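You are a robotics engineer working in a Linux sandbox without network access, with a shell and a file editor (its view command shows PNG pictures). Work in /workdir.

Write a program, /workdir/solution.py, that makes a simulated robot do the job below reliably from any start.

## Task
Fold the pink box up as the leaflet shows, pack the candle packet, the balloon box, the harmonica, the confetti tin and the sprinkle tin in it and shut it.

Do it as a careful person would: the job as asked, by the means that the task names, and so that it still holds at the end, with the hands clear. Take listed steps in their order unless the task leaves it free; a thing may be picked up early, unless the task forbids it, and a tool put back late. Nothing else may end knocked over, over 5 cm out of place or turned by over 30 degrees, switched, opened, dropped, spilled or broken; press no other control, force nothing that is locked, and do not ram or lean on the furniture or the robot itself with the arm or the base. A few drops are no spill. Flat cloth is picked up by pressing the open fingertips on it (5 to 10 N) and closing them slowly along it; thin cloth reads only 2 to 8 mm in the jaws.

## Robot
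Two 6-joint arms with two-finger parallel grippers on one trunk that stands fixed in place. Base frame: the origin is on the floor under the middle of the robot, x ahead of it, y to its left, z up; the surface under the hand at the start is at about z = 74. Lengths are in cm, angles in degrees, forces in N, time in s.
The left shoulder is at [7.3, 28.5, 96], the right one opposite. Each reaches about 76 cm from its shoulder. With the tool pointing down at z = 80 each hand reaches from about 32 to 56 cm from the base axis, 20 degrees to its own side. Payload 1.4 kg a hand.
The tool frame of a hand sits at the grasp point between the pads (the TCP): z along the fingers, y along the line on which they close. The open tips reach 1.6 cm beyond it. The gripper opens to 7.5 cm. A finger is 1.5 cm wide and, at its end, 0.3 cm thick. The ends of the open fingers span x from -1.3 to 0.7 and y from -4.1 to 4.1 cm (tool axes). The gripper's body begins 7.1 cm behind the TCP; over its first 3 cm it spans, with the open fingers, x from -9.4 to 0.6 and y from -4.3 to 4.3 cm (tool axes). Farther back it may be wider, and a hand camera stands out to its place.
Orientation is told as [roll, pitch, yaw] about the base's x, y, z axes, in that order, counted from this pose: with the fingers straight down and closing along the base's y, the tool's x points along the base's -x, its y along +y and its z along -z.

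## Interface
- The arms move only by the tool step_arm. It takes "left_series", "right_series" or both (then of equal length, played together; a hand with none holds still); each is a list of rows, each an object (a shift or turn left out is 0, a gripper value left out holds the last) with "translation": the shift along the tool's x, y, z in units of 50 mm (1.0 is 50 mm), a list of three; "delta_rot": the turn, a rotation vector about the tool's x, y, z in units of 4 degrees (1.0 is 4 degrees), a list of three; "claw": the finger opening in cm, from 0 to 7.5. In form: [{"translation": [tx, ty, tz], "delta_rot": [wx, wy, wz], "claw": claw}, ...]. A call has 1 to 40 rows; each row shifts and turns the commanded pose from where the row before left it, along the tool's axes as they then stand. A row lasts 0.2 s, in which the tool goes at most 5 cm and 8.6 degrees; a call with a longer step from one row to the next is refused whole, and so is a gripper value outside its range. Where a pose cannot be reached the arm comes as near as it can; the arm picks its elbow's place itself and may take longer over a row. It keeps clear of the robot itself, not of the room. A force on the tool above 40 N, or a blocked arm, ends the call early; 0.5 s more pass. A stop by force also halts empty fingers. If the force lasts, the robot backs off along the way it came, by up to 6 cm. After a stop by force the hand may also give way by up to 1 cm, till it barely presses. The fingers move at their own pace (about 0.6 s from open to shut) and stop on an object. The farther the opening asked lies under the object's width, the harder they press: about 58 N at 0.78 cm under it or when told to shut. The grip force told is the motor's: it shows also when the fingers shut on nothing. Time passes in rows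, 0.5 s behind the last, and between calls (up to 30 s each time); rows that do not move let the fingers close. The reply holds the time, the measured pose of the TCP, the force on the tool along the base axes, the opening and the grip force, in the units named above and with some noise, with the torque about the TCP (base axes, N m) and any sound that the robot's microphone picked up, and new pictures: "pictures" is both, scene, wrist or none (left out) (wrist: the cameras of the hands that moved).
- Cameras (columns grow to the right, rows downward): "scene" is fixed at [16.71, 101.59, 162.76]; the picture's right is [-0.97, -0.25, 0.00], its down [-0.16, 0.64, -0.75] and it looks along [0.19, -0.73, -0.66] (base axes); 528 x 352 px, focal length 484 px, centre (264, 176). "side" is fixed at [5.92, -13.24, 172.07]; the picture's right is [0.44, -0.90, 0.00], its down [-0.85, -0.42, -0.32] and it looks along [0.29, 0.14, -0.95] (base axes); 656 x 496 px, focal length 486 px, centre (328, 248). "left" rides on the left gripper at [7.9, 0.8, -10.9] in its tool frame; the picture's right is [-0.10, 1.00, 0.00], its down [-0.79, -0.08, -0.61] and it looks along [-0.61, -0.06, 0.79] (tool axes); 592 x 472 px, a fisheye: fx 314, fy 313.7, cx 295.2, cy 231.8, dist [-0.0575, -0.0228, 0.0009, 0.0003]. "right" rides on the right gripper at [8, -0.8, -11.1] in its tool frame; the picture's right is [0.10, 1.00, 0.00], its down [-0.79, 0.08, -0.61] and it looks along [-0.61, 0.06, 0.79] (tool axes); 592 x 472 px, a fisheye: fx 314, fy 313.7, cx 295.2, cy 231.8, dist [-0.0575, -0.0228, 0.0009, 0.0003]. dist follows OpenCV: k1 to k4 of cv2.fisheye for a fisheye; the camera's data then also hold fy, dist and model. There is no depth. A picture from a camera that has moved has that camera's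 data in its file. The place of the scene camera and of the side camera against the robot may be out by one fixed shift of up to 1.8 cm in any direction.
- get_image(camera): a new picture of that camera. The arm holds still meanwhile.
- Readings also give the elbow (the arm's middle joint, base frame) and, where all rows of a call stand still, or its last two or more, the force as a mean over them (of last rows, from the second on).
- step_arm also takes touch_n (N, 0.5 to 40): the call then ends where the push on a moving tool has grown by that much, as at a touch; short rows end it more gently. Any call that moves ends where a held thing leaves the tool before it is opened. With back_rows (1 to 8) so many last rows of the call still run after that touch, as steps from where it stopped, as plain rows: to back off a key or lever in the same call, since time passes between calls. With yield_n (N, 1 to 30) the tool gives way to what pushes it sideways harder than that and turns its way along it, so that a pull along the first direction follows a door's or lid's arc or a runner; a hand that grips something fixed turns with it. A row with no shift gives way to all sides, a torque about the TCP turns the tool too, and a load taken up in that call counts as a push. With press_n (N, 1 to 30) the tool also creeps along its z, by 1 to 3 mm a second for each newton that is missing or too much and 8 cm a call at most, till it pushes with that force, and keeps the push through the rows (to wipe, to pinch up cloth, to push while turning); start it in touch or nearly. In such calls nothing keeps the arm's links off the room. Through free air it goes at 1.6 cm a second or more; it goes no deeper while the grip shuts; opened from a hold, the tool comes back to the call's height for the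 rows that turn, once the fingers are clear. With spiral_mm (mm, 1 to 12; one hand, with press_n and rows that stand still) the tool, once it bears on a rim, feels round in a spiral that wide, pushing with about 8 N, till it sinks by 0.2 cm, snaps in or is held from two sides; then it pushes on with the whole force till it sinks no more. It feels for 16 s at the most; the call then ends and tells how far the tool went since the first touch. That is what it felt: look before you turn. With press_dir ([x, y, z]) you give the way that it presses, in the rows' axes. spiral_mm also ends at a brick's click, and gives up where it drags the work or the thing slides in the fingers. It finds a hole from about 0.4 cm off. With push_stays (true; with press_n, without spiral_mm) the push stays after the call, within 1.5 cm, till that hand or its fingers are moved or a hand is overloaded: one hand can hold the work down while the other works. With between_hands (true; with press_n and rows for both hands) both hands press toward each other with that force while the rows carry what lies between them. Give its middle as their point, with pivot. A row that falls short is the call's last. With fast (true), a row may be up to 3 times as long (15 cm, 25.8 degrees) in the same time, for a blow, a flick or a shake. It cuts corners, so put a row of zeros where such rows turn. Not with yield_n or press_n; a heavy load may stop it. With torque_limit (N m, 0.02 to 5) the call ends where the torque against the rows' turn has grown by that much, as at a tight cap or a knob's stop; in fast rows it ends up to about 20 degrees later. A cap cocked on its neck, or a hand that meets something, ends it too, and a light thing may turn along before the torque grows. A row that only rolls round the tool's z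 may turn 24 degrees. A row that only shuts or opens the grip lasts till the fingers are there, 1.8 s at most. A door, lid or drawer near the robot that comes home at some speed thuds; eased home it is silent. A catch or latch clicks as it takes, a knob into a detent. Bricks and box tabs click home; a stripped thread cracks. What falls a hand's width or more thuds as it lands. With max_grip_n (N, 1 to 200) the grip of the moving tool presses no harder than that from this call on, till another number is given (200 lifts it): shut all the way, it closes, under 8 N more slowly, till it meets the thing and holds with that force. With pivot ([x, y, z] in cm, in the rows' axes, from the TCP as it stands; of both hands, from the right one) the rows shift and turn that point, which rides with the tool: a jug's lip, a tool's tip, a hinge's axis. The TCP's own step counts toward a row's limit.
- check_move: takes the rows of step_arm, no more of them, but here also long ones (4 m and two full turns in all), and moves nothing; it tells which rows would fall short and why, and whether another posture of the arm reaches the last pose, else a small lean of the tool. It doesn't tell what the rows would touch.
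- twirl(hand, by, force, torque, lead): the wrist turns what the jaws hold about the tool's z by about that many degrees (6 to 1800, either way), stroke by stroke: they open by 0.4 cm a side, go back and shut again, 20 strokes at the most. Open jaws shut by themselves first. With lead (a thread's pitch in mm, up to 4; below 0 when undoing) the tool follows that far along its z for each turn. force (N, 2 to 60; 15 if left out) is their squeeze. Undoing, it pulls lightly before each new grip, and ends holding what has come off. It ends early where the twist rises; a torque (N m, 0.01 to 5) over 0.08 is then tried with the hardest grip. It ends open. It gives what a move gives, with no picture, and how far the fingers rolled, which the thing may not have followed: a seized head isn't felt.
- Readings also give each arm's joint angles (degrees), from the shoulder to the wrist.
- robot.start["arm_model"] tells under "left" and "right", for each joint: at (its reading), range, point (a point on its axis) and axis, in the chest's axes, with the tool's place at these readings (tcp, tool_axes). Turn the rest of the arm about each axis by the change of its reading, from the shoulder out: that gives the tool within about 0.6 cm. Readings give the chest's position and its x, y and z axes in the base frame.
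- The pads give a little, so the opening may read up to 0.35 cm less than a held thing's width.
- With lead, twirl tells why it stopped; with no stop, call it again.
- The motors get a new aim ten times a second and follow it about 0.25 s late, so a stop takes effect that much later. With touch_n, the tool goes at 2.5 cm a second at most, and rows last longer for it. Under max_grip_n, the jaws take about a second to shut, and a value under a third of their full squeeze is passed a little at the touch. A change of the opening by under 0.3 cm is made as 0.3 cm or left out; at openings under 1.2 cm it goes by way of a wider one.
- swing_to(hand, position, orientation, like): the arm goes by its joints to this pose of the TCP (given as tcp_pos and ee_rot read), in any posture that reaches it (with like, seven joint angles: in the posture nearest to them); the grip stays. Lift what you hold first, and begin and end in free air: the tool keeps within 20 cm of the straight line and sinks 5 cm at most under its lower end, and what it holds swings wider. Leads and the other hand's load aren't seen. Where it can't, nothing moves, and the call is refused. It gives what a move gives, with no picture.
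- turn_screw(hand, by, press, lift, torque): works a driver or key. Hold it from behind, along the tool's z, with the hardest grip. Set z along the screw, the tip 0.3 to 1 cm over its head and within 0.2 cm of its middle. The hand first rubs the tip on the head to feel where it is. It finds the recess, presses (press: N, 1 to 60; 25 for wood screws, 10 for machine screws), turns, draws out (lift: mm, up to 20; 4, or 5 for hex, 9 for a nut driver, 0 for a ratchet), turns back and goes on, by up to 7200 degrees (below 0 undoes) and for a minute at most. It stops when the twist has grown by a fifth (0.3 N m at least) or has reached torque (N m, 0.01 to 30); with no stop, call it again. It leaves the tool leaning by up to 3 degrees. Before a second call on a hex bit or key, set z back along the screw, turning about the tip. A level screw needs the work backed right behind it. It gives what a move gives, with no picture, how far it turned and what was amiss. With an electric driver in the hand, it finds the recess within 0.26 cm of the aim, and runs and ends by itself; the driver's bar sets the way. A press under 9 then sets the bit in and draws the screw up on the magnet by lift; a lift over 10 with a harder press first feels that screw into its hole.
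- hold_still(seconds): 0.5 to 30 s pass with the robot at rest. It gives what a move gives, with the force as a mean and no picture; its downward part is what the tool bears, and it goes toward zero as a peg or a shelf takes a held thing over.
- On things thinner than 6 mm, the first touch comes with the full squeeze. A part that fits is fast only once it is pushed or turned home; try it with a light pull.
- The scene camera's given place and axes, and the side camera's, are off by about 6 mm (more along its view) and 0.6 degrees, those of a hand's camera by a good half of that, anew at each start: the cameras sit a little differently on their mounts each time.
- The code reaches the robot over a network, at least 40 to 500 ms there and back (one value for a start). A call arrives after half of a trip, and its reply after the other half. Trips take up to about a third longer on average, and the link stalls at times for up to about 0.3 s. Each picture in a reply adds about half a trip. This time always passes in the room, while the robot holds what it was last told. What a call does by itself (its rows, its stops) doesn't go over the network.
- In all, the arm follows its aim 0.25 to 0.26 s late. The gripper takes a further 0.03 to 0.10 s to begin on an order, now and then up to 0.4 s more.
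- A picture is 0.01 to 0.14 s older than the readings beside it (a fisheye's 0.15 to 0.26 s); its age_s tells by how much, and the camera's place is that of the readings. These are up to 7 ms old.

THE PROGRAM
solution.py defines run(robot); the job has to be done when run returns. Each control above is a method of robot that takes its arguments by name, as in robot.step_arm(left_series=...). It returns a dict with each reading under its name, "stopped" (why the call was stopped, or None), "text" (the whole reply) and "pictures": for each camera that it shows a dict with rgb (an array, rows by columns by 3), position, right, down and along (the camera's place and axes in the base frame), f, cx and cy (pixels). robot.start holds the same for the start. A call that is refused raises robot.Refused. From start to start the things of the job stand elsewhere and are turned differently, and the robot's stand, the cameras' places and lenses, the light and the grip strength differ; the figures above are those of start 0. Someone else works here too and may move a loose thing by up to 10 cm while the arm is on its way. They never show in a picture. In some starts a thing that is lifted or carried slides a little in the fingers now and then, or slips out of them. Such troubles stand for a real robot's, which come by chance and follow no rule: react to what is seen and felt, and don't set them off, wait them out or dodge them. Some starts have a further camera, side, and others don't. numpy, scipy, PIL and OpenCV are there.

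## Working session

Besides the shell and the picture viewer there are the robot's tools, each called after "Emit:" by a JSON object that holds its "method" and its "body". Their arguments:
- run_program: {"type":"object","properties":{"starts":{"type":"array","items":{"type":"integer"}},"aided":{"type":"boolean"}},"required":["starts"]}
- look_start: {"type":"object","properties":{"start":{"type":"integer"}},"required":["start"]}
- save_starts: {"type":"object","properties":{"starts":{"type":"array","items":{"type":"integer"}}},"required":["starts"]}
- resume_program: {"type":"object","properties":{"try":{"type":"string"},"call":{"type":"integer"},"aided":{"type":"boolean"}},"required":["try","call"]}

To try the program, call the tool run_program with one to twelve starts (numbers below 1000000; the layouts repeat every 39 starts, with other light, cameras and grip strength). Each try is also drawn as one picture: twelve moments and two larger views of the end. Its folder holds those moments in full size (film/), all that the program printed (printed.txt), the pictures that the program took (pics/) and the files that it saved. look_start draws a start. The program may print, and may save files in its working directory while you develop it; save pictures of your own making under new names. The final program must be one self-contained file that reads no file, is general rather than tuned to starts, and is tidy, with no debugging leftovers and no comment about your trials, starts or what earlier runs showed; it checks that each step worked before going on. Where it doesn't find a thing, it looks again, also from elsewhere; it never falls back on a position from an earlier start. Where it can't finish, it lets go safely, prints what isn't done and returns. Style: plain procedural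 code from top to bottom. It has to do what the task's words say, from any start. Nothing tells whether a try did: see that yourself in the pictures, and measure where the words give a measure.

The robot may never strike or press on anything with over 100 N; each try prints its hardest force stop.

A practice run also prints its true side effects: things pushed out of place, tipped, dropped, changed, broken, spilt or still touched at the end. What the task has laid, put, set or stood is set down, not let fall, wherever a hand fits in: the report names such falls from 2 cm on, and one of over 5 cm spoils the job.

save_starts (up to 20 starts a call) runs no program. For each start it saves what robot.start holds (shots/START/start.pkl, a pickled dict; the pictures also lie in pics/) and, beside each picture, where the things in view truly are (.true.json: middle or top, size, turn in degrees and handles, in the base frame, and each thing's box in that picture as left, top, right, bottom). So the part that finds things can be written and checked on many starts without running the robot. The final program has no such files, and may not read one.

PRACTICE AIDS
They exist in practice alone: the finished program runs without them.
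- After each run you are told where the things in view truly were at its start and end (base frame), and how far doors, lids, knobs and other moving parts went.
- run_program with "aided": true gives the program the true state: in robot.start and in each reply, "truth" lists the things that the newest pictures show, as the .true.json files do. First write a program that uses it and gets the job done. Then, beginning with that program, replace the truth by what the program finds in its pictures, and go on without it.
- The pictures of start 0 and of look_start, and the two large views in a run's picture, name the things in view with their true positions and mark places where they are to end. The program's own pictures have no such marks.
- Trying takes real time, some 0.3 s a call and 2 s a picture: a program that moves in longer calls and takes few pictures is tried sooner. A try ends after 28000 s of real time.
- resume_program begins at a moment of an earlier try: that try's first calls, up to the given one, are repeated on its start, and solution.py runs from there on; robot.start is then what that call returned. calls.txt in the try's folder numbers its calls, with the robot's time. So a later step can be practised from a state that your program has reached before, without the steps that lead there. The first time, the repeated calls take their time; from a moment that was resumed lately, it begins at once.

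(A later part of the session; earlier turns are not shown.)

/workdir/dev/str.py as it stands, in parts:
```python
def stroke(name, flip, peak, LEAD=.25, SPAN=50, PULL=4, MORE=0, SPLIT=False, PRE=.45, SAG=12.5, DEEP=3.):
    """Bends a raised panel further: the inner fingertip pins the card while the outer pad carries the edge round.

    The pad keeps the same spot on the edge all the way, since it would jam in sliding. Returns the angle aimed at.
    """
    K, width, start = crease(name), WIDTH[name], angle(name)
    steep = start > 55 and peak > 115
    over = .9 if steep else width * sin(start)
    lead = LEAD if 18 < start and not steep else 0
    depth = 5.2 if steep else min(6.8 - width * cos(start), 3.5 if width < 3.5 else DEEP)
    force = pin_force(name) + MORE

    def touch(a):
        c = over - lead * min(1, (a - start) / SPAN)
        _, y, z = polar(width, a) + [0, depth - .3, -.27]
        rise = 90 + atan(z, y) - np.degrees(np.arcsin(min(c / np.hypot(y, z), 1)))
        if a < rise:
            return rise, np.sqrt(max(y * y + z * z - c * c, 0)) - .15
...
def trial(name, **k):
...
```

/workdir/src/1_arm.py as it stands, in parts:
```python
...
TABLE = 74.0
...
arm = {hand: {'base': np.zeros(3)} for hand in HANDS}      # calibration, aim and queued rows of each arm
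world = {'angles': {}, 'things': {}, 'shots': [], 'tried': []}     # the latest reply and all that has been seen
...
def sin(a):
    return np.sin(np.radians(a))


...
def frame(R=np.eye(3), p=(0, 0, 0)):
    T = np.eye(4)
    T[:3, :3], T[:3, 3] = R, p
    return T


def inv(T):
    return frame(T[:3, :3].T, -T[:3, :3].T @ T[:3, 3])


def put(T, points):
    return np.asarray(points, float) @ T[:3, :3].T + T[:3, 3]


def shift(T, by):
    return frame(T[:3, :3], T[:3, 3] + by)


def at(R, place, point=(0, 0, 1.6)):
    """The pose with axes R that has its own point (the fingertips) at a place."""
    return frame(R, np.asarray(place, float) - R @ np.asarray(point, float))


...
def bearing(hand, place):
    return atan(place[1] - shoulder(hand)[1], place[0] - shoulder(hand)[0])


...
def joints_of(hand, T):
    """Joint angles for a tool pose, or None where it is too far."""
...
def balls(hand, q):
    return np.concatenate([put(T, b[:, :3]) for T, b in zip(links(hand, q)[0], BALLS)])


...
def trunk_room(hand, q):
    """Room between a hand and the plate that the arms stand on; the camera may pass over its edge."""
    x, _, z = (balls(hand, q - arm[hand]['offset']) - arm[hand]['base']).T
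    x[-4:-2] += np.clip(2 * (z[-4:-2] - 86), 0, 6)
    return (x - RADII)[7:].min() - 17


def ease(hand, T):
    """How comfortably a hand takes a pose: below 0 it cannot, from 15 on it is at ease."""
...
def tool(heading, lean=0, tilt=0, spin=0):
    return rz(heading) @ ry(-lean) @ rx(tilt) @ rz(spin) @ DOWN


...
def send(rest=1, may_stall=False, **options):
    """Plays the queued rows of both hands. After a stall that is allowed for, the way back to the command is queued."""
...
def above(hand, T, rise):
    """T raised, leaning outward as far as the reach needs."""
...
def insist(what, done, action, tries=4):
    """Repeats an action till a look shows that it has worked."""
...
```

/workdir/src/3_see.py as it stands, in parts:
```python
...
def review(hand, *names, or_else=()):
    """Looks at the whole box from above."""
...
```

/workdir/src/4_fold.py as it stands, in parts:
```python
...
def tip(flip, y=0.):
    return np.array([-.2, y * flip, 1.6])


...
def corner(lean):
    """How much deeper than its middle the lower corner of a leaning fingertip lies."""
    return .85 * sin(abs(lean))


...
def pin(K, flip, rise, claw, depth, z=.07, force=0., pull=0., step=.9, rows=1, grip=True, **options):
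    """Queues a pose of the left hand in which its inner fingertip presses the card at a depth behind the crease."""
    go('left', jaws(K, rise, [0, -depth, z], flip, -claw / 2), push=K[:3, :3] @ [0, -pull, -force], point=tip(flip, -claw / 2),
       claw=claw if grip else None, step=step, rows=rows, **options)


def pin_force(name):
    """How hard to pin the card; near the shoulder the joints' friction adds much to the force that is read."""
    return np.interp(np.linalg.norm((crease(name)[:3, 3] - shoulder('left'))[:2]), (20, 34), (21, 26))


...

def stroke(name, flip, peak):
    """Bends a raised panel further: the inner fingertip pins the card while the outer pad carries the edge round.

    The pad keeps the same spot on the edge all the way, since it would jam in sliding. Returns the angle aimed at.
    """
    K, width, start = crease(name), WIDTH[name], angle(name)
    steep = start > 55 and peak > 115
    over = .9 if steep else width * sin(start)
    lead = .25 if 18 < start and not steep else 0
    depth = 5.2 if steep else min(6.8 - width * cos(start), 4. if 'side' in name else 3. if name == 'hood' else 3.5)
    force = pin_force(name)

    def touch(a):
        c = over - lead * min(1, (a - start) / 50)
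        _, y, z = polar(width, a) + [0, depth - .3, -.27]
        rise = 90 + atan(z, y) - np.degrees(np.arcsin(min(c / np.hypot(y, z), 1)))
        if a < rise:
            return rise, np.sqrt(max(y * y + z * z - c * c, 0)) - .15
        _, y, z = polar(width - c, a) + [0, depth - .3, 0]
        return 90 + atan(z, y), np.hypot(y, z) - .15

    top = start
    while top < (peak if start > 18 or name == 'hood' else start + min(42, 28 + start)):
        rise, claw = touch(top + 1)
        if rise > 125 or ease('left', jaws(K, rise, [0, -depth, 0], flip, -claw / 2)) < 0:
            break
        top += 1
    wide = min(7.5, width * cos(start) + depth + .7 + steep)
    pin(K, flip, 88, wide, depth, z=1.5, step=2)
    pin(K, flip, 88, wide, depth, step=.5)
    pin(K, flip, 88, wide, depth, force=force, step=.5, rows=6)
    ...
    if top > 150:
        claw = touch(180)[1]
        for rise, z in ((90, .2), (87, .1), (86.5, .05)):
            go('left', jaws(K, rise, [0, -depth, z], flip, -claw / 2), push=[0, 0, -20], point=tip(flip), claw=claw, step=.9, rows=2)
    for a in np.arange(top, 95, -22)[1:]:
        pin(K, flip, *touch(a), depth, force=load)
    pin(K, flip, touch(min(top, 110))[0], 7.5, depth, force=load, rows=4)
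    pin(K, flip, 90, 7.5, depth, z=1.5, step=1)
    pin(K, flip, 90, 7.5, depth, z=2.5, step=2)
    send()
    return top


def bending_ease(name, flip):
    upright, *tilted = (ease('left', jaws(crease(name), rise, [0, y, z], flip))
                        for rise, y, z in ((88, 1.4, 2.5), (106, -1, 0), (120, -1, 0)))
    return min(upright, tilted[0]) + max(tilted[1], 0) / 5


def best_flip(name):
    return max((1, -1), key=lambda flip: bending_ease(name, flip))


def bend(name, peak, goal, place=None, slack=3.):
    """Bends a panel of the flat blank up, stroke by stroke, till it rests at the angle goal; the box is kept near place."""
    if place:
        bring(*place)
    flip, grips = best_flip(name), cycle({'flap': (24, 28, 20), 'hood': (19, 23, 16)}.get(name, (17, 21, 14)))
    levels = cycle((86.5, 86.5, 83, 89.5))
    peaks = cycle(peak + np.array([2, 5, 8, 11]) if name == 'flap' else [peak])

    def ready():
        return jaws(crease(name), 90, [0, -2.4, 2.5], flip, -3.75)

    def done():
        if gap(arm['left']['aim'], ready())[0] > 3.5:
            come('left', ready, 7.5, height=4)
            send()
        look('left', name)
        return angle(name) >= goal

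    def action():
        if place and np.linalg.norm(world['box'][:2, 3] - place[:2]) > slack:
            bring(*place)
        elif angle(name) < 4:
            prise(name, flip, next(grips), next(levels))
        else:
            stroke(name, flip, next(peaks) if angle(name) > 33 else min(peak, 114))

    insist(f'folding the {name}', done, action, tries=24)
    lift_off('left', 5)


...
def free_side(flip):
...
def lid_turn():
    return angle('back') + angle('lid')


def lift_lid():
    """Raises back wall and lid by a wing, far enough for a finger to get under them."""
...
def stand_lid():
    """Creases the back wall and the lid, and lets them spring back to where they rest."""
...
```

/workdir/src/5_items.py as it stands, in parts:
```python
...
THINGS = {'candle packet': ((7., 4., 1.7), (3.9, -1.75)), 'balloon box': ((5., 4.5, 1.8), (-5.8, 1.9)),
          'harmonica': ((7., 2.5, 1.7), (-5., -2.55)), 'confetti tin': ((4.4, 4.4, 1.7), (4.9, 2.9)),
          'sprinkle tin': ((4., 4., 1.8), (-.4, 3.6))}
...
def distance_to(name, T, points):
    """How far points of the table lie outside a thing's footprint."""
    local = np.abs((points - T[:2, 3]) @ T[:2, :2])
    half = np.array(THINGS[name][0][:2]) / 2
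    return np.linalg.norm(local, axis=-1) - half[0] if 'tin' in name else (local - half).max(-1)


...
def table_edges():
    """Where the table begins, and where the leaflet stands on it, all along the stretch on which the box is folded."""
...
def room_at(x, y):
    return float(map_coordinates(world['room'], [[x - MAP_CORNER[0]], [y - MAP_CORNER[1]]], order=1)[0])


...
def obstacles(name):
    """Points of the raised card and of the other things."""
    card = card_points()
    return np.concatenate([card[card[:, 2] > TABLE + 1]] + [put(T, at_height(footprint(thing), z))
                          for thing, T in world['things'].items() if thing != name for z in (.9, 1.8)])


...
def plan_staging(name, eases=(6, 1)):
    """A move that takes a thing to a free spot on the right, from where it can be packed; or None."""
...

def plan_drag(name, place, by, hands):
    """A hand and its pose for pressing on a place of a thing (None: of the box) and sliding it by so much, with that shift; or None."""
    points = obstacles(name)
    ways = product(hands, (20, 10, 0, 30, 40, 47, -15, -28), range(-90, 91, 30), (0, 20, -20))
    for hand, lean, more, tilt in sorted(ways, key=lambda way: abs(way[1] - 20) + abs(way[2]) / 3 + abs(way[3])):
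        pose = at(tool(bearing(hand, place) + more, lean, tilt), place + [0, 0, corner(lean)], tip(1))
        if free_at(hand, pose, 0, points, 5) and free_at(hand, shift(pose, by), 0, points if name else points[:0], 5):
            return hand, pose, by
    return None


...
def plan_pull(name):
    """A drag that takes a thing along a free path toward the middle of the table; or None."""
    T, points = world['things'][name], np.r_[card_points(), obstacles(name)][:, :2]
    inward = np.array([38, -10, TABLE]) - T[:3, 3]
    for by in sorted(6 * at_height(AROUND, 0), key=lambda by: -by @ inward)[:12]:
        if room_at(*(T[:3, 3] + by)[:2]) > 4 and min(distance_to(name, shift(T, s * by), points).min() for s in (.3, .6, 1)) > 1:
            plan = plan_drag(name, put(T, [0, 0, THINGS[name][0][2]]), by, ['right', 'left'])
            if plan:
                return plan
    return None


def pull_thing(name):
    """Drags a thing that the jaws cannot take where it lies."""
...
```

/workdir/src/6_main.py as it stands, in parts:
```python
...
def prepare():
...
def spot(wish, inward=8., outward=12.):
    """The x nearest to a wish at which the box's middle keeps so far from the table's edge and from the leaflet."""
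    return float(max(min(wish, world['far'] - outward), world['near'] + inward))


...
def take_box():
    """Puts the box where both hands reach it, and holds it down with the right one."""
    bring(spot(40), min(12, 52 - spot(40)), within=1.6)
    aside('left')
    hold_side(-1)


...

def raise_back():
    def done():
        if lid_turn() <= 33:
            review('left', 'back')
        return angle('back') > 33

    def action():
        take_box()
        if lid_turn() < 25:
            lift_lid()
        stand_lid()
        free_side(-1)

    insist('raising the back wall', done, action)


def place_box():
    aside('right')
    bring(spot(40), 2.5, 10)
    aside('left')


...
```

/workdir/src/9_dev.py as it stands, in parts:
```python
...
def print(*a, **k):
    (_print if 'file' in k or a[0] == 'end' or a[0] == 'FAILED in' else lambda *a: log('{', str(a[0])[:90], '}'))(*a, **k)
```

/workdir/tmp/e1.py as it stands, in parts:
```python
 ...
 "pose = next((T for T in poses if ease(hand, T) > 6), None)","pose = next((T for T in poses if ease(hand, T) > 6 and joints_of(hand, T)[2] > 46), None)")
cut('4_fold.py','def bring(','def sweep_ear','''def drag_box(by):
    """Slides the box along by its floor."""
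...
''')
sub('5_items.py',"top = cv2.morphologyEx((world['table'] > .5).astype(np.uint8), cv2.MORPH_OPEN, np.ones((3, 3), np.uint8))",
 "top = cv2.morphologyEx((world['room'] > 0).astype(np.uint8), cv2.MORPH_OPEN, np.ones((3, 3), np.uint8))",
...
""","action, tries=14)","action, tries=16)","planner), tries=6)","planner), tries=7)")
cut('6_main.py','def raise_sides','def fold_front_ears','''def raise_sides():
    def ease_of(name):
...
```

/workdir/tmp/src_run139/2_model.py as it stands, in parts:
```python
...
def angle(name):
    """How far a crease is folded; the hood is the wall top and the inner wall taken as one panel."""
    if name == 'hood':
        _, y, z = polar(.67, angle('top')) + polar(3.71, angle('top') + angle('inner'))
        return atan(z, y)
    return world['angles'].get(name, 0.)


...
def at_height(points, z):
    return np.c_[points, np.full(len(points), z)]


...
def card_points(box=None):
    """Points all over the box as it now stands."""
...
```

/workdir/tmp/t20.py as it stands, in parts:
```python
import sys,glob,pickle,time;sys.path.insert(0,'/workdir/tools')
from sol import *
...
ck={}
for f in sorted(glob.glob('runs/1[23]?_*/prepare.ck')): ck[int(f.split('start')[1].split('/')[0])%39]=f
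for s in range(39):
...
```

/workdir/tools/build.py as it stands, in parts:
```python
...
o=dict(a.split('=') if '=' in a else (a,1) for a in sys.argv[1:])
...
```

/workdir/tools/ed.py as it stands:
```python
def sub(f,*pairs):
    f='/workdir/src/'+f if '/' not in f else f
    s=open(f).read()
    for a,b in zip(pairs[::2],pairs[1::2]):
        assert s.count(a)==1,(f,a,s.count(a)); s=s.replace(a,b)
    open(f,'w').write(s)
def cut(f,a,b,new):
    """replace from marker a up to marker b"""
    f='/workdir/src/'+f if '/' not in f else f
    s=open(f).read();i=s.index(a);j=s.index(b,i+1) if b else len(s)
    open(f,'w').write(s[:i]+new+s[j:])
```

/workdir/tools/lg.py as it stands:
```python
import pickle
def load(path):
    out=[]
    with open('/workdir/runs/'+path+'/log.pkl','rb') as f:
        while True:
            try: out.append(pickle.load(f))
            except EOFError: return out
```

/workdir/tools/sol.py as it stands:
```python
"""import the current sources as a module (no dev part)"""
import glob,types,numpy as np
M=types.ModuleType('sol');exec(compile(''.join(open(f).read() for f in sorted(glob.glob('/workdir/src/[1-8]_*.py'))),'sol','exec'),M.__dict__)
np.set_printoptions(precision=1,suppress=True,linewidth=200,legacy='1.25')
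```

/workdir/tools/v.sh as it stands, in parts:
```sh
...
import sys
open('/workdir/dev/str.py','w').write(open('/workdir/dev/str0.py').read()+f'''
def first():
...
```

```bash
cd /workdir && export OMP_NUM_THREADS=1 OPENBLAS_NUM_THREADS=1 && cat > tmp/e2.py <<'E'
import sys;sys.path.insert(0,'tools')
from ed import *
cut('6_main.py','def raise_back','def place_box','''def raise_back():
    def action():
        review('left', 'back')
        take_box()
        if lid_turn() < 25:
            lift_lid()
        stand_lid()
        free_side(-1)

    insist('raising the back wall', lambda: angle('back') > 33, action)


''')
sub('dev/str0.py',"DEEP=3.)","DEEP=3.5, OVER=0)","3.5 if width < 3.5 else DEEP)","DEEP)","PULL=4,","PULL=5,","else width * sin(start)\n","else width * sin(start) + OVER\n")
E
python tmp/e2.py
python - <<'F'
open('/workdir/dev/str.py','w').write(open('/workdir/dev/str0.py').read()+'''
def first():
    trial('wingL', SPLIT=True)
    for k in (dict(DEEP=4), dict(DEEP=4, MORE=6), dict(DEEP=4, MORE=6, PULL=8)):
        if angle('wingL') < 17: trial('wingL', SPLIT=True, **k)
''')
F
python tools/build.py resume=139_start378/403_stroke until=first extra=dev/str.py
```

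```text
(no output)
```

Emit:
{"method": "resume_program", "body": {"try": "139_start378", "call": 403, "aided": true}}

```text
start 378: the program ran to its end; ended at 1294 s after 21 calls; force stops 0; side effects: none; picture: runs/141_start378/film.png
truly, at the start (base frame, cm): pink box middle [52.2, 7.9, 74.1], turned -31.0 degrees; candle packet middle [40.2, -17.9, 74.8], turned -82.0 degrees; pink box inside top [52.3, 8.1, 74.3], turned -31.0 degrees; balloon box middle [54.1, -18.9, 74.9], turned -130.0 degrees; harmonica middle [35.4, -6.2, 74.8], turned -176.0 degrees; confetti tin middle [35.1, -25.1, 74.8], turned -19.0 degrees; sprinkle tin middle [42.3, -30.7, 74.9], turned 160.0 degrees; pink box left front ear middle [37.8, 6.3, 74.1], turned to 0.0 degrees (shut 90.0, open 0.0); pink box left side middle [42.2, 13.8, 74.1], turned to 0.0 degrees (shut 90.0, open 0.0); pink box inner wall middle [45.5, -3.4, 74.1], turned to 0.0 degrees (shut 90.0, open 0.0); pink box wall top middle [46.7, -1.5, 74.1], turned to -0.0 degrees (shut 90.0, open 0.0); pink box front wall middle [47.8, 0.5, 74.1], turned to -0.0 degrees (shut 90.0, open 0.0); pink box left back ear middle [46.6, 21.2, 74.1], turned to 0.0 degrees (shut 90.0, open 0.0); pink box back wall middle [56.6, 15.3, 74.1], turned to -0.0 degrees (shut 90.0, open 0.0); pink box left lid wing middle [51.8, 28.0, 74.1], turned to 0.0 degrees (shut 90.0, open 0.0); pink box right front ear middle [57.7, -5.5, 74.1], turned to 0.0 degrees (shut 90.0, open 0.0)
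truly, at the end (base frame, cm): pink box middle [41.4, 13.8, 74.2], turned 1.0 degrees; candle packet middle [40.2, -17.9, 74.8], turned -82.0 degrees; pink box inside top [41.4, 13.9, 74.3], turned 1.0 degrees; balloon box middle [54.1, -18.9, 74.9], turned -130.0 degrees; harmonica middle [52.1, -27.6, 74.8], turned -178.0 degrees; confetti tin middle [35.1, -25.1, 74.8], turned -19.0 degrees; sprinkle tin middle [42.3, -30.7, 74.9], turned 160.0 degrees; pink box left lid wing middle [30.7, 30.6, 74.6], turned to 20.3 degrees (shut 90.0, open 0.0); pink box left back ear middle [31.7, 22.2, 76.1], turned to 0.0 degrees (shut 90.0, open 0.0); pink box lid middle [41.3, 30.5, 74.1], turned to 0.0 degrees (shut 90.0, open 0.0); pink box lid flap middle [41.2, 37.5, 75.4], turned to 56.6 degrees (shut 90.0, open 0.0); pink box back wall middle [41.3, 22.4, 74.2], turned to -0.1 degrees (shut 90.0, open 0.0); pink box left side middle [31.8, 13.7, 76.1], turned to 89.4 degrees (shut 90.0, open 0.0); pink box right lid wing middle [50.4, 30.9, 75.6], turned to 91.5 degrees (shut 90.0, open 0.0); pink box right back ear middle [51.0, 22.4, 76.1], turned to 0.2 degrees (shut 90.0, open 0.0); pink box left front ear middle [34.3, 7.4, 76.1], turned to 89.5 degrees (shut 90.0, open 0.0)
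truly, parts that move: pink box left front ear turns from 90 (shut) to 0 (open) degrees: 0 at the start, 0 to 105.6 on the way, 89.5 at the end; pink box left side turns from 90 (shut) to 0 (open) degrees: 0 at the start, 0 to 89.5 on the way, 89.4 at the end; pink box inner wall turns from 90 (shut) to 0 (open) degrees: 0 at the start, -3.9 to 109.9 on the way, 89.1 at the end; pink box wall top turns from 90 (shut) to 0 (open) degrees: -0 at the start, -0 to 89.9 on the way, 89.8 at the end; pink box front wall turns from 90 (shut) to 0 (open) degrees: -0 at the start, -0 to 91.3 on the way, 89.2 at the end; pink box left back ear turns from 90 (shut) to 0 (open) degrees: 0 at the start, 0 to 0 on the way, 0 at the end; pink box back wall turns from 90 (shut) to 0 (open) degrees: -0 at the start, -0.1 to 4.1 on the way, -0.1 at the end; pink box left lid wing turns from 90 (shut) to 0 (open) degrees: 0 at the start, 0 to 48 on the way, 20.3 at the end
end 424 {'sL': 90, 'sR': 90, 'feL': 90, 'feR': 90, 'top': 90, 'fr': 89, 'in': 89, 'flap': 60, 'wR': 91, 'wL': 19}
```

```bash
cd /workdir; cat runs/141_*/trace.txt
```

```text
FIRST 403: 
 {'SPLIT': True} flip 1 
  a12 14 @41.5,13.7 [-6.4 18.5 -0.3] F [  5.  -1. -22.] w5.9 g0 lack [ 0.5 -0.5 -0.6 -0.5 -1.1  0. ] 
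  a26 14 @41.5,13.7 [-6.3 18.5 -0.2] F [  7.  -0. -20.] w5.8 g0 lack [ 0.7 -0.1 -1.2  0.2 -0.6  0.1] 
  a40 25 @41.5,13.7 [-6.2 18.4 -0.2] F [  7.  -2. -21.] w5.5 g0 lack [ 0.8 -0.4 -1.   0.3 -0.3  0.3] 
  a53 36 @41.5,13.7 [-6.2 18.4 -0.2] F [  8.  -1. -18.] w5.3 g6 lack [ 0.5 -0.4 -1.   0.1 -0.7 -0.2] [410 wL=13 e0.7] 
 {'SPLIT': True, 'DEEP': 4} flip 1 
  a13 14 @41.5,13.8 [-5.9 18.4 -0.3] F [  4.  -1. -20.] w6.3 g0 lack [ 0.6 -0.6 -0.7  0.  -0.7  0.2] 
  a27 14 @41.5,13.7 [-5.8 18.4 -0.3] F [  5.  -0. -22.] w6.2 g0 lack [ 0.9 -0.5 -0.9  0.4 -0.1  0.5] 
  a41 27 @41.5,13.8 [-5.8 18.3 -0.3] F [  7.  -1. -19.] w6.0 g6 lack [ 0.4 -0.5 -0.8  0.1 -0.5 -0.1] 
  a55 38 @41.5,13.7 [-5.9 18.4 -0.2] F [  7.   0. -19.] w5.6 g3 lack [ 0.5 -0.3 -1.1  0.2 -0.5  0. ] [417 wL=13 e0.7] 
 {'SPLIT': True, 'DEEP': 4, 'MORE': 6} flip 1 
  a13 15 @41.4,13.8 [-5.7 18.4 -0.4] F [  3.  -1. -23.] w6.3 g0 lack [ 0.4 -0.8 -0.6  0.1 -0.8  0.2] 
  a26 18 @41.4,13.8 [-5.6 18.3 -0.4] F [  6.  -1. -23.] w6.3 g0 lack [ 0.8 -0.9 -0.7  0.3  0.   0.5] 
  a40 36 @41.4,13.8 [-5.6 18.3 -0.3] F [  5.   1. -22.] w6.0 g2 lack [ 0.5 -0.8 -0.6  0.3 -0.2  0.1] 
  a54 48 @41.4,13.8 [-5.5 18.3 -0.3] F [  6.  -1. -25.] w5.7 g6 lack [ 0.4 -0.8 -0.6  0.2 -0.3 -0. ] [424 wL=19 e0.7] 
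```

```bash
cd /workdir && export OMP_NUM_THREADS=1 OPENBLAS_NUM_THREADS=1 && cat > tmp/e3.py <<'E'
import sys;sys.path.insert(0,'tools')
from ed import *
sub('4_fold.py',"def stroke(name, flip, peak):","def stroke(name, flip, peak, effort):",
"    The pad keeps the same spot on the edge all the way, since it would jam in sliding. Returns the angle aimed at.\n",
"    The pad keeps the same spot on the edge all the way, since it would jam in sliding. With effort it presses harder and goes farther.\n",
"4. if 'side' in name else 3. if name == 'hood' else 3.5)\n    force = pin_force(name)\n",
"4. if 'side' in name or effort else 3. if name == 'hood' else 3.5)\n    force = pin_force(name) + 3 * effort\n",
"start + min(42, 28 + start)):","start + min(42, 28 + start) + 9 * effort):",
"""    pin(K, flip, 90, 7.5, depth, z=2.5, step=2)
    send()
    return top
""","""    pin(K, flip, 90, 7.5, depth, z=2.5, step=2)
    send()
""",
"    levels = cycle((86.5, 86.5, 83, 89.5))\n","    levels, starts = cycle((86.5, 86.5, 83, 89.5)), []\n",
"            stroke(name, flip, next(peaks) if angle(name) > 33 else min(peak, 114))\n",
"""            in_vain = sum(abs(angle(name) - start) < 2.5 for start in starts if start < 40)
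            starts.append(angle(name))
            stroke(name, flip, next(peaks) if angle(name) > 33 else min(peak, 114), min(in_vain, 2))
""")
E
grep -c effort src/4_fold.py; python tmp/e3.py; python tools/build.py final; python tools/flake.py | grep -v "unused local"
cat > tmp/t22.py <<'E'
import sys,glob,pickle,time;sys.path.insert(0,'/workdir/tools')
from sol import *
from multiprocessing import Pool
ck={}
for f in sorted(glob.glob('runs/1[23]?_*/prepare.ck')): ck[int(f.split('start')[1].split('/')[0])%39]=f
def one(s):
    a,w,n=pickle.load(open(ck[s],'rb'));M.arm.update(a);M.world.update(w);W=M.world;W['tried']=[];o=[];W['near'],W['far']=M.table_edges()
    if max(M.bending_ease(n,M.best_flip(n)) for n in ('sideL','sideR'))<17.9:
        p=M.plan_drag(None,M.put(W['box'],[-3,0,.26]),1.1*(np.array([M.spot(41,13,15),24,74])-W['box'][:3,3]),['left'])
        o.append(('box',p and round(np.degrees(np.arccos(-p[1][2,2])))))
    if s in (30,23):
      for _ in range(12):
        names=[n for n,T in W['things'].items() if T[1,3]>-10.5 or T[0,3]<24]
        if not names: break
        t=time.process_time()
        for pl in (lambda n:M.plan_staging(n,[6]),lambda n:M.plan_staging(n,[1]),M.plan_pull):
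            n,p=next(((n,p) for n in names for p in [pl(n)] if p),(None,None))
            if p: break
        if not p: o.append(('none',names));break
        if len(p)==3: W['things'][n]=M.shift(W['things'][n],p[2])
        else: W['things'][n]=p[3]@M.inv(p[1])
        o.append((n[:4],p[0],'drag' if len(p)==3 else 'move',W['things'][n][:2,3],round(time.process_time()-t)))
    return s,o
with Pool(2) as P:
    for r in P.map(one,sorted(ck)):
        if r[1]: print(*r)
E
python tmp/t22.py
```

```text
0
unused globals ['run']
long []
1 [('box', 20)]
6 [('box', 20)]
11 [('box', 20)]
14 [('box', 20)]
19 [('box', 20)]
21 [('box', 20)]
23 [('cand', 'right', 'move', array([ 38., -36.]), 0)]
26 [('box', 20)]
27 [('box', 20)]
30 [('conf', 'right', 'move', array([ 46., -14.]), 0), ('ball', 'right', 'move', array([ 46., -28.]), 0), ('harm', 'right', 'drag', array([26.4, -6. ]), 4), ('harm', 'right', 'move', array([ 44., -38.]), 1), ('none', ['sprinkle tin'])]
31 [('box', 20)]
33 [('box', 20)]
34 [('box', 20)]
37 [('box', 20)]
38 [('box', 20)]
```

```bash
cd /workdir && export OMP_NUM_THREADS=1 OPENBLAS_NUM_THREADS=1 && cat > tmp/t23.py <<'E'
import sys,glob,pickle,time;sys.path.insert(0,'/workdir/tools')
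from sol import *
from itertools import product
a,w,n=pickle.load(open('runs/139_start108/prepare.ck','rb'));M.arm.update(a);M.world.update(w);W=M.world
for k in list(W['things']):
    if k!='sprinkle tin': W['things'][k]=M.frame(p=[45,-30,74])
name='sprinkle tin';T=W['things'][name];print(T[:3,3])
points=np.r_[M.card_points(),M.obstacles(name)][:,:2]
inward=np.array([38,-10,74])-T[:3,3]
for by in sorted(6*M.at_height(M.AROUND,0),key=lambda by:-by@inward)[:12]:
    print(by[:2],round(M.room_at(*(T[:3,3]+by)[:2]),1),round(min(M.distance_to(name,M.shift(T,s*by),points).min() for s in (.3,.6,1)),1),end='; ')
print()
for off in (0,.8):
  place=M.put(T,[off,0,1.8]);R=[]
  for hand,lean,more,tilt,spin in product(['right','left'],(20,10,0,30,40,47,-15,-28,-40),range(-90,91,30),(0,20,-20,35,-35),(0,180)):
    pose=M.at(M.tool(M.bearing(hand,place)+more,lean,tilt,spin),place+[0,0,M.corner(lean)],M.tip(1))
    r=[]
    for P in (pose,M.shift(pose,[0,0,4.95])):
        e=M.ease(hand,P);r+=[e,M.trunk_room(hand,M.joints_of(hand,P)) if e>-99 else -9]
    if min(r[0],r[2])>3: R.append((round(min(r[1],r[3]),1),hand,lean,more,tilt,spin,np.array(r)))
  for r in sorted(R,key=lambda r:-r[0])[:7]: print(off,r)
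E
python tmp/t23.py
```

```text
[18.2 11.  74. ]
[ 4.2 -4.2] 8.5 1.9; [ 3.3 -5. ] 7.6 3.1; [ 5.  -3.3] 9.2 0.9; [ 2.3 -5.5] 6.5 4.2; [ 5.5 -2.3] 9.8 0.1; [ 1.2 -5.9] 5.4 4.6; [ 5.9 -1.2] 10.1 -0.5; [-0. -6.] 4.2 4.9; [6. 0.] 10.2 -1.3; [-1.2 -5.9] 3.1 5.3; [5.9 1.2] 10.1 -1.6; [-2.3 -5.5] 1.9 5.5; 
0 (2.4, 'left', 47, -90, -20, 180, array([ 3.6,  2.5, 14.7,  2.4]))
0 (2.4, 'left', -40, 30, -20, 0, array([14.6,  2.4, 14.4,  2.4]))
0 (2.3, 'left', 30, -90, -35, 180, array([13.9,  2.3, 10.2,  2.3]))
0 (2.3, 'left', 40, -90, -20, 180, array([14.1,  2.4, 13.9,  2.3]))
0 (2.3, 'left', -28, 0, -35, 0, array([14.3,  2.4, 14.1,  2.3]))
0 (2.3, 'left', -40, 60, 0, 0, array([13.9,  2.3, 13.7,  2.3]))
0 (2.3, 'left', -40, 90, 20, 0, array([14.1,  2.4, 13.9,  2.3]))
0.8 (3.2, 'left', 47, -90, -20, 180, array([ 3.6,  3.3, 15. ,  3.2]))
0.8 (3.2, 'left', -40, 30, -20, 0, array([15. ,  3.2, 15. ,  3.2]))
0.8 (3.1, 'left', 30, -90, -35, 180, array([15. ,  3.1,  9.6,  3.1]))
0.8 (3.1, 'left', 40, -90, -20, 180, array([15. ,  3.1, 15. ,  3.1]))
0.8 (3.1, 'left', -28, 0, -35, 0, array([15. ,  3.2, 15. ,  3.1]))
0.8 (3.1, 'left', -28, 90, 35, 0, array([15. ,  3.1, 10.2,  3.1]))
0.8 (3.1, 'left', -40, 60, 0, 0, array([15. ,  3.1, 15. ,  3.1]))
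```

```bash
cd /workdir && export OMP_NUM_THREADS=1 OPENBLAS_NUM_THREADS=1 && cat > tmp/e4.py <<'E'
import sys;sys.path.insert(0,'tools')
from ed import *
sub('5_items.py',"(20, 10, 0, 30, 40, 47, -15, -28), range(-90, 91, 30), (0, 20, -20))","(20, 10, 0, 30, 40, 47, -15, -28, -40), range(-90, 91, 30), (0, 20, -20))",
"    inward = np.array([38, -10, TABLE]) - T[:3, 3]\n","    inward, place = np.array([38, -10, TABLE]) - T[:3, 3], T[:3, 3] + [np.clip(19.2 - T[0, 3], 0, 1), 0, THINGS[name][0][2]]\n",
"plan_drag(name, put(T, [0, 0, THINGS[name][0][2]]), by,","plan_drag(name, place, by,")
E
python tmp/e4.py; python tmp/t22.py | grep "^30"; python tools/build.py until=raise_sides
```

```text
30 [('conf', 'right', 'move', array([ 46., -14.]), 0), ('ball', 'right', 'move', array([ 46., -28.]), 0), ('spri', 'left', 'drag', array([22.5,  6.7]), 4), ('spri', 'right', 'move', array([ 44., -38.]), 0), ('harm', 'right', 'drag', array([26.4, -6. ]), 1), ('harm', 'right', 'move', array([ 36., -30.]), 0)]
```

Emit:
{"method": "run_program", "body": {"starts": [108,339], "aided": true}}

```text
start 108: the program ran to its end; ended at 464 s after 179 calls; force stops 0; side effects: none; picture: runs/142_start108/film.png
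truly, at the start (base frame, cm): pink box middle [35.7, 21.6, 74.1], turned 19.0 degrees; candle packet middle [39.2, -20.7, 74.8], turned -4.0 degrees; pink box inside top [35.6, 21.8, 74.3], turned 19.0 degrees; balloon box middle [30.2, -2.6, 74.9], turned 147.0 degrees; harmonica middle [21.0, -3.6, 74.8], turned 83.0 degrees; confetti tin middle [42.2, 0.7, 74.8], turned 103.0 degrees; sprinkle tin middle [18.4, 11.1, 74.9], turned -108.0 degrees; pink box left side middle [24.7, 17.8, 74.1], turned to 0.0 degrees (shut 90.0, open 0.0); pink box left front ear middle [27.7, 9.6, 74.1], turned to 0.0 degrees (shut 90.0, open 0.0); pink box front wall middle [38.6, 13.5, 74.1], turned to -0.0 degrees (shut 90.0, open 0.0); pink box left back ear middle [21.9, 25.9, 74.1], turned to 0.0 degrees (shut 90.0, open 0.0); pink box wall top middle [39.3, 11.3, 74.1], turned to -0.0 degrees (shut 90.0, open 0.0); pink box back wall middle [32.8, 29.8, 74.1], turned to -0.0 degrees (shut 90.0, open 0.0); pink box inner wall middle [40.0, 9.2, 74.1], turned to 0.0 degrees (shut 90.0, open 0.0); pink box left lid wing middle [20.0, 34.1, 74.1], turned to 0.0 degrees (shut 90.0, open 0.0); pink box right side middle [46.7, 25.5, 74.1], turned to 0.0 degrees (shut 90.0, open 0.0)
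truly, at the end (base frame, cm): pink box middle [35.7, 21.6, 74.1], turned 19.0 degrees; candle packet middle [39.2, -20.7, 74.8], turned -4.0 degrees; pink box inside top [35.6, 21.8, 74.3], turned 19.0 degrees; balloon box middle [46.0, -27.8, 74.9], turned 94.0 degrees; harmonica middle [44.5, -38.0, 74.8], turned -11.0 degrees; confetti tin middle [44.2, -13.9, 74.8], turned 127.0 degrees; sprinkle tin middle [18.4, 11.1, 74.9], turned -108.0 degrees; pink box lid middle [30.2, 37.4, 74.1], turned to -0.0 degrees (shut 90.0, open 0.0); pink box lid flap middle [27.6, 44.7, 74.1], turned to 0.0 degrees (shut 90.0, open 0.0); pink box back wall middle [32.8, 29.8, 74.1], turned to -0.0 degrees (shut 90.0, open 0.0); pink box right lid wing middle [40.1, 41.2, 74.1], turned to 0.0 degrees (shut 90.0, open 0.0); pink box left lid wing middle [20.0, 34.1, 74.1], turned to 0.0 degrees (shut 90.0, open 0.0); pink box right back ear middle [43.8, 33.5, 74.1], turned to 0.0 degrees (shut 90.0, open 0.0); pink box left back ear middle [21.9, 25.9, 74.1], turned to 0.0 degrees (shut 90.0, open 0.0); pink box right side middle [46.7, 25.5, 74.1], turned to 0.0 degrees (shut 90.0, open 0.0); pink box left side middle [24.7, 17.8, 74.1], turned to 0.0 degrees (shut 90.0, open 0.0)
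truly, parts that move: pink box left side turns from 90 (shut) to 0 (open) degrees: 0 at the start, 0 to 0 on the way, 0 at the end; pink box left front ear turns from 90 (shut) to 0 (open) degrees: 0 at the start, 0 to 0 on the way, 0 at the end; pink box front wall turns from 90 (shut) to 0 (open) degrees: -0 at the start, -0 to -0 on the way, -0 at the end; pink box left back ear turns from 90 (shut) to 0 (open) degrees: 0 at the start, 0 to 0 on the way, 0 at the end; pink box wall top turns from 90 (shut) to 0 (open) degrees: -0 at the start, -0 to -0 on the way, -0 at the end; pink box back wall turns from 90 (shut) to 0 (open) degrees: -0 at the start, -0 to -0 on the way, -0 at the end; pink box inner wall turns from 90 (shut) to 0 (open) degrees: 0 at the start, 0 to 0 on the way, 0 at the end; pink box left lid wing turns from 90 (shut) to 0 (open) degrees: 0 at the start, 0 to 0 on the way, 0 at the end
FAILED in clear_way 175 clearing the table

start 339: the program ran to its end; ended at 409 s after 172 calls; force stops 1, the hardest at 40 N; side effects: none; picture: runs/142_start339/film.png
truly, at the start (base frame, cm): pink box middle [52.2, 7.9, 74.1], turned -31.0 degrees; candle packet middle [40.2, -17.9, 74.8], turned -82.0 degrees; pink box inside top [52.3, 8.1, 74.3], turned -31.0 degrees; balloon box middle [54.1, -18.9, 74.9], turned -130.0 degrees; harmonica middle [35.4, -6.2, 74.8], turned -176.0 degrees; confetti tin middle [35.1, -25.1, 74.8], turned -19.0 degrees; sprinkle tin middle [42.3, -30.7, 74.9], turned 160.0 degrees; pink box left front ear middle [37.8, 6.3, 74.1], turned to 0.0 degrees (shut 90.0, open 0.0); pink box left side middle [42.2, 13.8, 74.1], turned to 0.0 degrees (shut 90.0, open 0.0); pink box inner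 wall middle [45.5, -3.4, 74.1], turned to 0.0 degrees (shut 90.0, open 0.0); pink box wall top middle [46.7, -1.5, 74.1], turned to -0.0 degrees (shut 90.0, open 0.0); pink box front wall middle [47.8, 0.5, 74.1], turned to -0.0 degrees (shut 90.0, open 0.0); pink box left back ear middle [46.6, 21.2, 74.1], turned to 0.0 degrees (shut 90.0, open 0.0); pink box back wall middle [56.6, 15.3, 74.1], turned to -0.0 degrees (shut 90.0, open 0.0); pink box right front ear middle [57.7, -5.5, 74.1], turned to 0.0 degrees (shut 90.0, open 0.0); pink box left lid wing middle [51.8, 28.0, 74.1], turned to 0.0 degrees (shut 90.0, open 0.0)
truly, at the end (base frame, cm): pink box middle [37.5, 27.0, 74.2], turned 0.0 degrees; candle packet middle [40.2, -17.9, 74.8], turned -82.0 degrees; pink box inside top [37.5, 27.1, 74.3], turned 0.0 degrees; balloon box middle [54.1, -18.9, 74.9], turned -130.0 degrees; harmonica middle [52.3, -27.9, 74.8], turned -179.0 degrees; confetti tin middle [35.1, -25.1, 74.8], turned -19.0 degrees; sprinkle tin middle [42.3, -30.7, 74.9], turned 160.0 degrees; pink box right side middle [48.4, 26.9, 75.7], turned to 53.0 degrees (shut 90.0, open 0.0); pink box right back ear middle [48.4, 35.4, 75.7], turned to 0.4 degrees (shut 90.0, open 0.0); pink box right front ear middle [48.3, 18.2, 75.7], turned to 0.1 degrees (shut 90.0, open 0.0); pink box back wall middle [37.6, 35.6, 74.2], turned to 0.0 degrees (shut 90.0, open 0.0); pink box front wall middle [37.5, 18.3, 74.2], turned to 0.1 degrees (shut 90.0, open 0.0); pink box wall top middle [37.5, 16.1, 74.2], turned to -0.0 degrees (shut 90.0, open 0.0); pink box right lid wing middle [48.3, 43.9, 74.2], turned to 0.1 degrees (shut 90.0, open 0.0); pink box inner wall middle [37.4, 13.8,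 74.2], turned to -0.0 degrees (shut 90.0, open 0.0); pink box lid middle [37.6, 43.7, 74.1], turned to -0.0 degrees (shut 90.0, open 0.0)
truly, parts that move: pink box left front ear turns from 90 (shut) to 0 (open) degrees: 0 at the start, 0 to 0 on the way, -0 at the end; pink box left side turns from 90 (shut) to 0 (open) degrees: 0 at the start, 0 to 88.8 on the way, 57 at the end; pink box inner wall turns from 90 (shut) to 0 (open) degrees: 0 at the start, 0 to 0 on the way, -0 at the end; pink box wall top turns from 90 (shut) to 0 (open) degrees: -0 at the start, -0 to -0 on the way, -0 at the end; pink box front wall turns from 90 (shut) to 0 (open) degrees: -0 at the start, -0 to 0.2 on the way, 0.1 at the end; pink box left back ear turns from 90 (shut) to 0 (open) degrees: 0 at the start, 0 to 0 on the way, 0 at the end; pink box back wall turns from 90 (shut) to 0 (open) degrees: -0 at the start, -0 to -0 on the way, 0 at the end; pink box right front ear turns from 90 (shut) to 0 (open) degrees: 0 at the start, 0 to 0.1 on the way, 0.1 at the end
end 172 {'sL': 62, 'sR': 53}
```

```bash
cd /workdir; for f in runs/142_*/trace.txt; do echo $f; cat $f | cut -c1-2500; echo; done
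```

```text
runs/142_start108/trace.txt

PREPARE 0: c c c c c c c c c c c scan_table 
CLEAR_WAY 43: move_thing(confetti tin) (con0.1) (con0.6) move_thing(balloon box) (bal0.2 spr0.3 har0.1) (bal0.7 can0.6 con0.8) move_thing(harmonica) (har0.4 con0.6) pull_thing(harmonica) (har0.5) move_thing(harmonica) (har0.4) (bal0.9 har0.9) move_thing(sprinkle tin) pull_thing(sprinkle tin) { clearing the table: row 16 (row 16: the arm would meet the robot's body; short by 0.7 cm a } recover move_thing(sprinkle tin) pull_thing(sprinkle tin) { clearing the table: row 16 (row 16: the arm would meet the robot's body; short by 0.7 cm a } recover move_thing(sprinkle tin) pull_thing(sprinkle tin) { clearing the table: row 16 (row 16: the arm would meet the robot's body; short by 0.7 cm a } recover move_thing(sprinkle tin) pull_thing(sprinkle tin) { clearing the table: row 16 (row 16: the arm would meet the robot's body; short by 0.7 cm a } recover move_thing(sprinkle tin) pull_thing(sprinkle tin) { clearing the table: row 15 (row 15: the arm would meet the robot's body; short by 0.3 cm a } recover move_thing(sprinkle tin) pull_thing(sprinkle tin) { clearing the table: row 16 (row 16: the arm would meet the robot's body; short by 0.6 cm a } recover move_thing(sprinkle tin) pull_thing(sprinkle tin) { clearing the table: row 15 (row 15: the arm would meet the robot's body; short by 0.3 cm a } recover move_thing(sprinkle tin) pull_thing(sprinkle tin) { clearing the table: row 16 (row 16: the arm would meet the robot's body; short by 0.7 cm a } recover move_thing(sprinkle tin) pull_thing(sprinkle tin) { clearing the table: row 16 (row 16: the arm would meet the robot's body; short by 0.7 cm a } recover move_thing(sprinkle tin) pull_thing(sprinkle tin) { clearing the table: row 16 (row 16: the arm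 would meet the robot's body; short by 0.7 cm a } recover move_thing(sprinkle tin) pull_thing(sprinkle tin) { clearing the table: row 16 (row 16: the arm would meet the robot's body; short by 0.7 cm a } recover move_thing(sprinkle tin) pull_thing(sprinkle tin) { clearing the table: row 16 (row 16: the arm would meet the robot's body; short by 0.6 cm a } recover 
FAILED clearing the table ['clear_way', 'insist'] recover 

runs/142_start339/trace.txt

PREPARE 0: c c c c c c c c c c c c scan_table 
CLEAR_WAY 47: move_thing(harmonica) (con0.4 spr0.6 can0.5 har0.4) (bal0.7 har0.8) 
RAISE_SIDES 57: drag_box [65 @41,23/-39 e0.6] [67 @41,22/-39] [69 sL=3(0)] prise(sideL) [75 sL=11 @41,23/-40] stroke(sideL) [78 sL=16] stroke(sideL) <STOP 80 stopped in row 6 (left hand): the force on the tool passed its limit a> { folding the sideL: stopped in row 6 (left hand): the force on the tool passed its limit at } recover [87 @41,22/-39] [89 sL=17] stroke(sideL) [92 sL=25] stroke(sideL) [95 sL=24 @43,21/-38] stroke(sideL) [98 sL=36 @44,21/-38] stroke(sideL) [101 sL=51] stroke(sideL) [104 sL=57] carry(sideL) [109 sL=55 @41,27/-1] [113 sR=1] prise(sideR) [122 sR=10] stroke(sideR) [125 sR=16 @40,27/-2] stroke(sideR) [128 sR=21 @39,27/-2] stroke(sideR) [131 sR=25 @36,28/-5] stroke(sideR) [134 sR=32 @33,28/-7] drag_box [141 @34,28/-7 again] drag_box [148 @35,28/-6 again] drag_box [158 again] carry(sideL) [164 sL=58 @39,27/0] [168 sR=32] stroke(sideR) [171 sR=53 @38,27/-0] 
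```

```bash
cd /workdir && export OMP_NUM_THREADS=1 OPENBLAS_NUM_THREADS=1 && python tools/w.py 142_start339 134 148 sL,sR left | cut -c1-200; python tools/w.py 142_start339 57 65 sL,sR left | cut -c1-200; cat tmp/t11.py | head -40; cat > tmp/t24.py <<'E'
import sys,glob,pickle,time;sys.path.insert(0,'/workdir/tools')
from sol import *
f=sorted(glob.glob('runs/142_start108/*pull_thing.ck'),key=lambda f:int(f.split('/')[-1].split('_')[0]))[1]
a,w,n=pickle.load(open(f,'rb'));M.arm.update(a);M.world.update(w);W=M.world
hand,pose,by=M.plan_pull('sprinkle tin');print(f,hand,by);print(pose)
for h in (0,4,8,12):
    P=M.above(hand,pose,h);q=M.joints_of(hand,P);print(h,q,M.trunk_room(hand,q));
print(M.balls(hand,M.joints_of(hand,M.above(hand,pose,7)))[7:].T)
E
python tmp/t24.py
```

```text
135 sL=54 sR=32 @33.0,27.9/-7 l-3.2,0.6,4.5 F0,1,-1 w0.0  
136 sL=54 sR=32 @33.0,27.9/-7 l-3.3,0.7,1.4 F0,0,0 w0.0  
137 sL=54 sR=32 @33.0,27.9/-7 l-3.2,0.6,-0.1 F3,0,-22 w0.0  
138 sL=54 sR=32 @34.0,27.6/-6 l2.2,0.2,5.9 F-1,0,1 w7.5  
140 sL=54 sR=32 @34.0,27.6/-6 l2.2,0.2,10.8 F0,0,1 w7.5  
142 sL=54 sR=32 @34.0,27.6/-6 l-3.3,0.4,4.3 F1,2,-1 w0.0  
143 sL=54 sR=32 @34.0,27.6/-6 l-3.1,0.5,1.4 F0,-1,-1 w0.0  
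144 sL=54 sR=32 @34.0,27.6/-6 l-3.3,0.5,-0.0 F3,0,-20 w0.0  
145 sL=54 sR=32 @34.5,27.5/-6 l1.7,0.2,5.7 F-1,0,0 w7.5  
147 sL=54 sR=32 @34.5,27.5/-6 l1.7,0.2,10.6 F-1,0,1 w7.5  
57 sL=0 @52.2,7.9/-31  
58 sL=0 sR=0 @52.2,7.9/-31 l-3.3,-0.2,4.4 F1,0,-1 w0.0  
59 sL=0 sR=0 @52.2,7.9/-31 l-3.4,-0.3,1.3 F1,0,0 w0.0  
60 sL=0 sR=0 @52.2,7.9/-31 l-3.5,-0.2,1.2 F1,0,1 w0.0  
61 sL=0 sR=0 @52.2,7.9/-31 l-3.4,-0.2,1.4 F1,0,0 w0.0  
62 sL=0 sR=0 @52.2,7.9/-31 l-3.0,-0.2,1.7 F1,-1,0 w0.0  
63 sL=0 @40.9,22.1/-39 l-6.3,1.0,0.2 F-1,0,-6 w0.0  
64 sL=0 @40.9,22.1/-39 l-6.2,1.1,6.0 F0,0,1 w7.5  
import sys,re,pickle;sys.path.insert(0,'/workdir/tools')
from sol import *
a,w,n=pickle.load(open('runs/133_start69/43_move_thing.ck','rb'));M.arm.update(a);M.world.update(w)
print({h:(a[h]['offset'].round(1),a[h]['base'].round(1)) for h in a}, w['things']['sprinkle tin'][:2,3], pickle.load(open('runs/133_start69/115_move_thing.ck','rb'))[1]['things']['sprinkle tin'][:2,3])
o=pickle.load(open('runs/138_start69/trunk.pkl','rb'));T={};D=[]
for hand,y,h,l,z,qs,text in o:
    m=re.search(r"row (\d+): the arm would meet the robot's body; short by ([\d.]+)",text)
    if not m or int(m[1])<3: T.setdefault((hand,y,h,l),[]).append('   -   ' if 'short' not in text else '   ?   ');continue
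    k=int(m[1])-2;x=31-.5*k;q=qs[k]
    B=M.balls(hand,q-M.arm[hand]['offset'])-M.arm[hand]['base'];X,_,Z=B.T;X=X.copy();X[-4:-2]+=np.clip(2*(Z[-4:-2]-86),0,6);i=7+(X-M.RADII)[7:].argmin()
    T.setdefault((hand,y,h,l),[]).append('%.1f:%+.1f#%d'%(x+.25,M.trunk_room(hand,q)+.25,i));D.append((hand,qs[k],qs[k-1]))
pickle.dump(D,open('tmp/trunk.pkl','wb'))
for k,v in T.items(): print(k[0][0],*k[1:],*v)
runs/142_start108/90_pull_thing.ck left [ 4.2 -4.2  0. ]
[[-0.5  0.7 -0.4 19.8]
 [ 0.8  0.6  0.  10.8]
 [ 0.3 -0.3 -0.9 77.5]
 [ 0.   0.   0.   1. ]]
0 [ 45.9  37.6 114.1  46.8  73.2 -11.1] 2.490574314331628
4 [ 45.9  31.4 112.7  54.4  73.2 -11.1] 2.46432573299192
8 [ 45.9  26.2 109.8  62.5  73.2 -11.1] 2.434170745649535
12 [ 45.9  22.1 105.6  70.8  73.2 -11.1] 2.4007349590226745
[[ 32.4  31.9  29.1  27.5  26.3  25.1  29.5  23.4  27.9  21.8  26.2  20.4  22.7  22.7  20.8]
 [  3.6   4.1   7.    7.1   7.1   2.9   6.4   5.4   8.9   7.9  11.4  17.1  13.9   9.2  10.3]
 [ 96.9 101.2  98.5  95.2  92.5  91.3  89.3  92.1  90.1  92.9  90.9  97.   96.5  88.1  85.7]]
```

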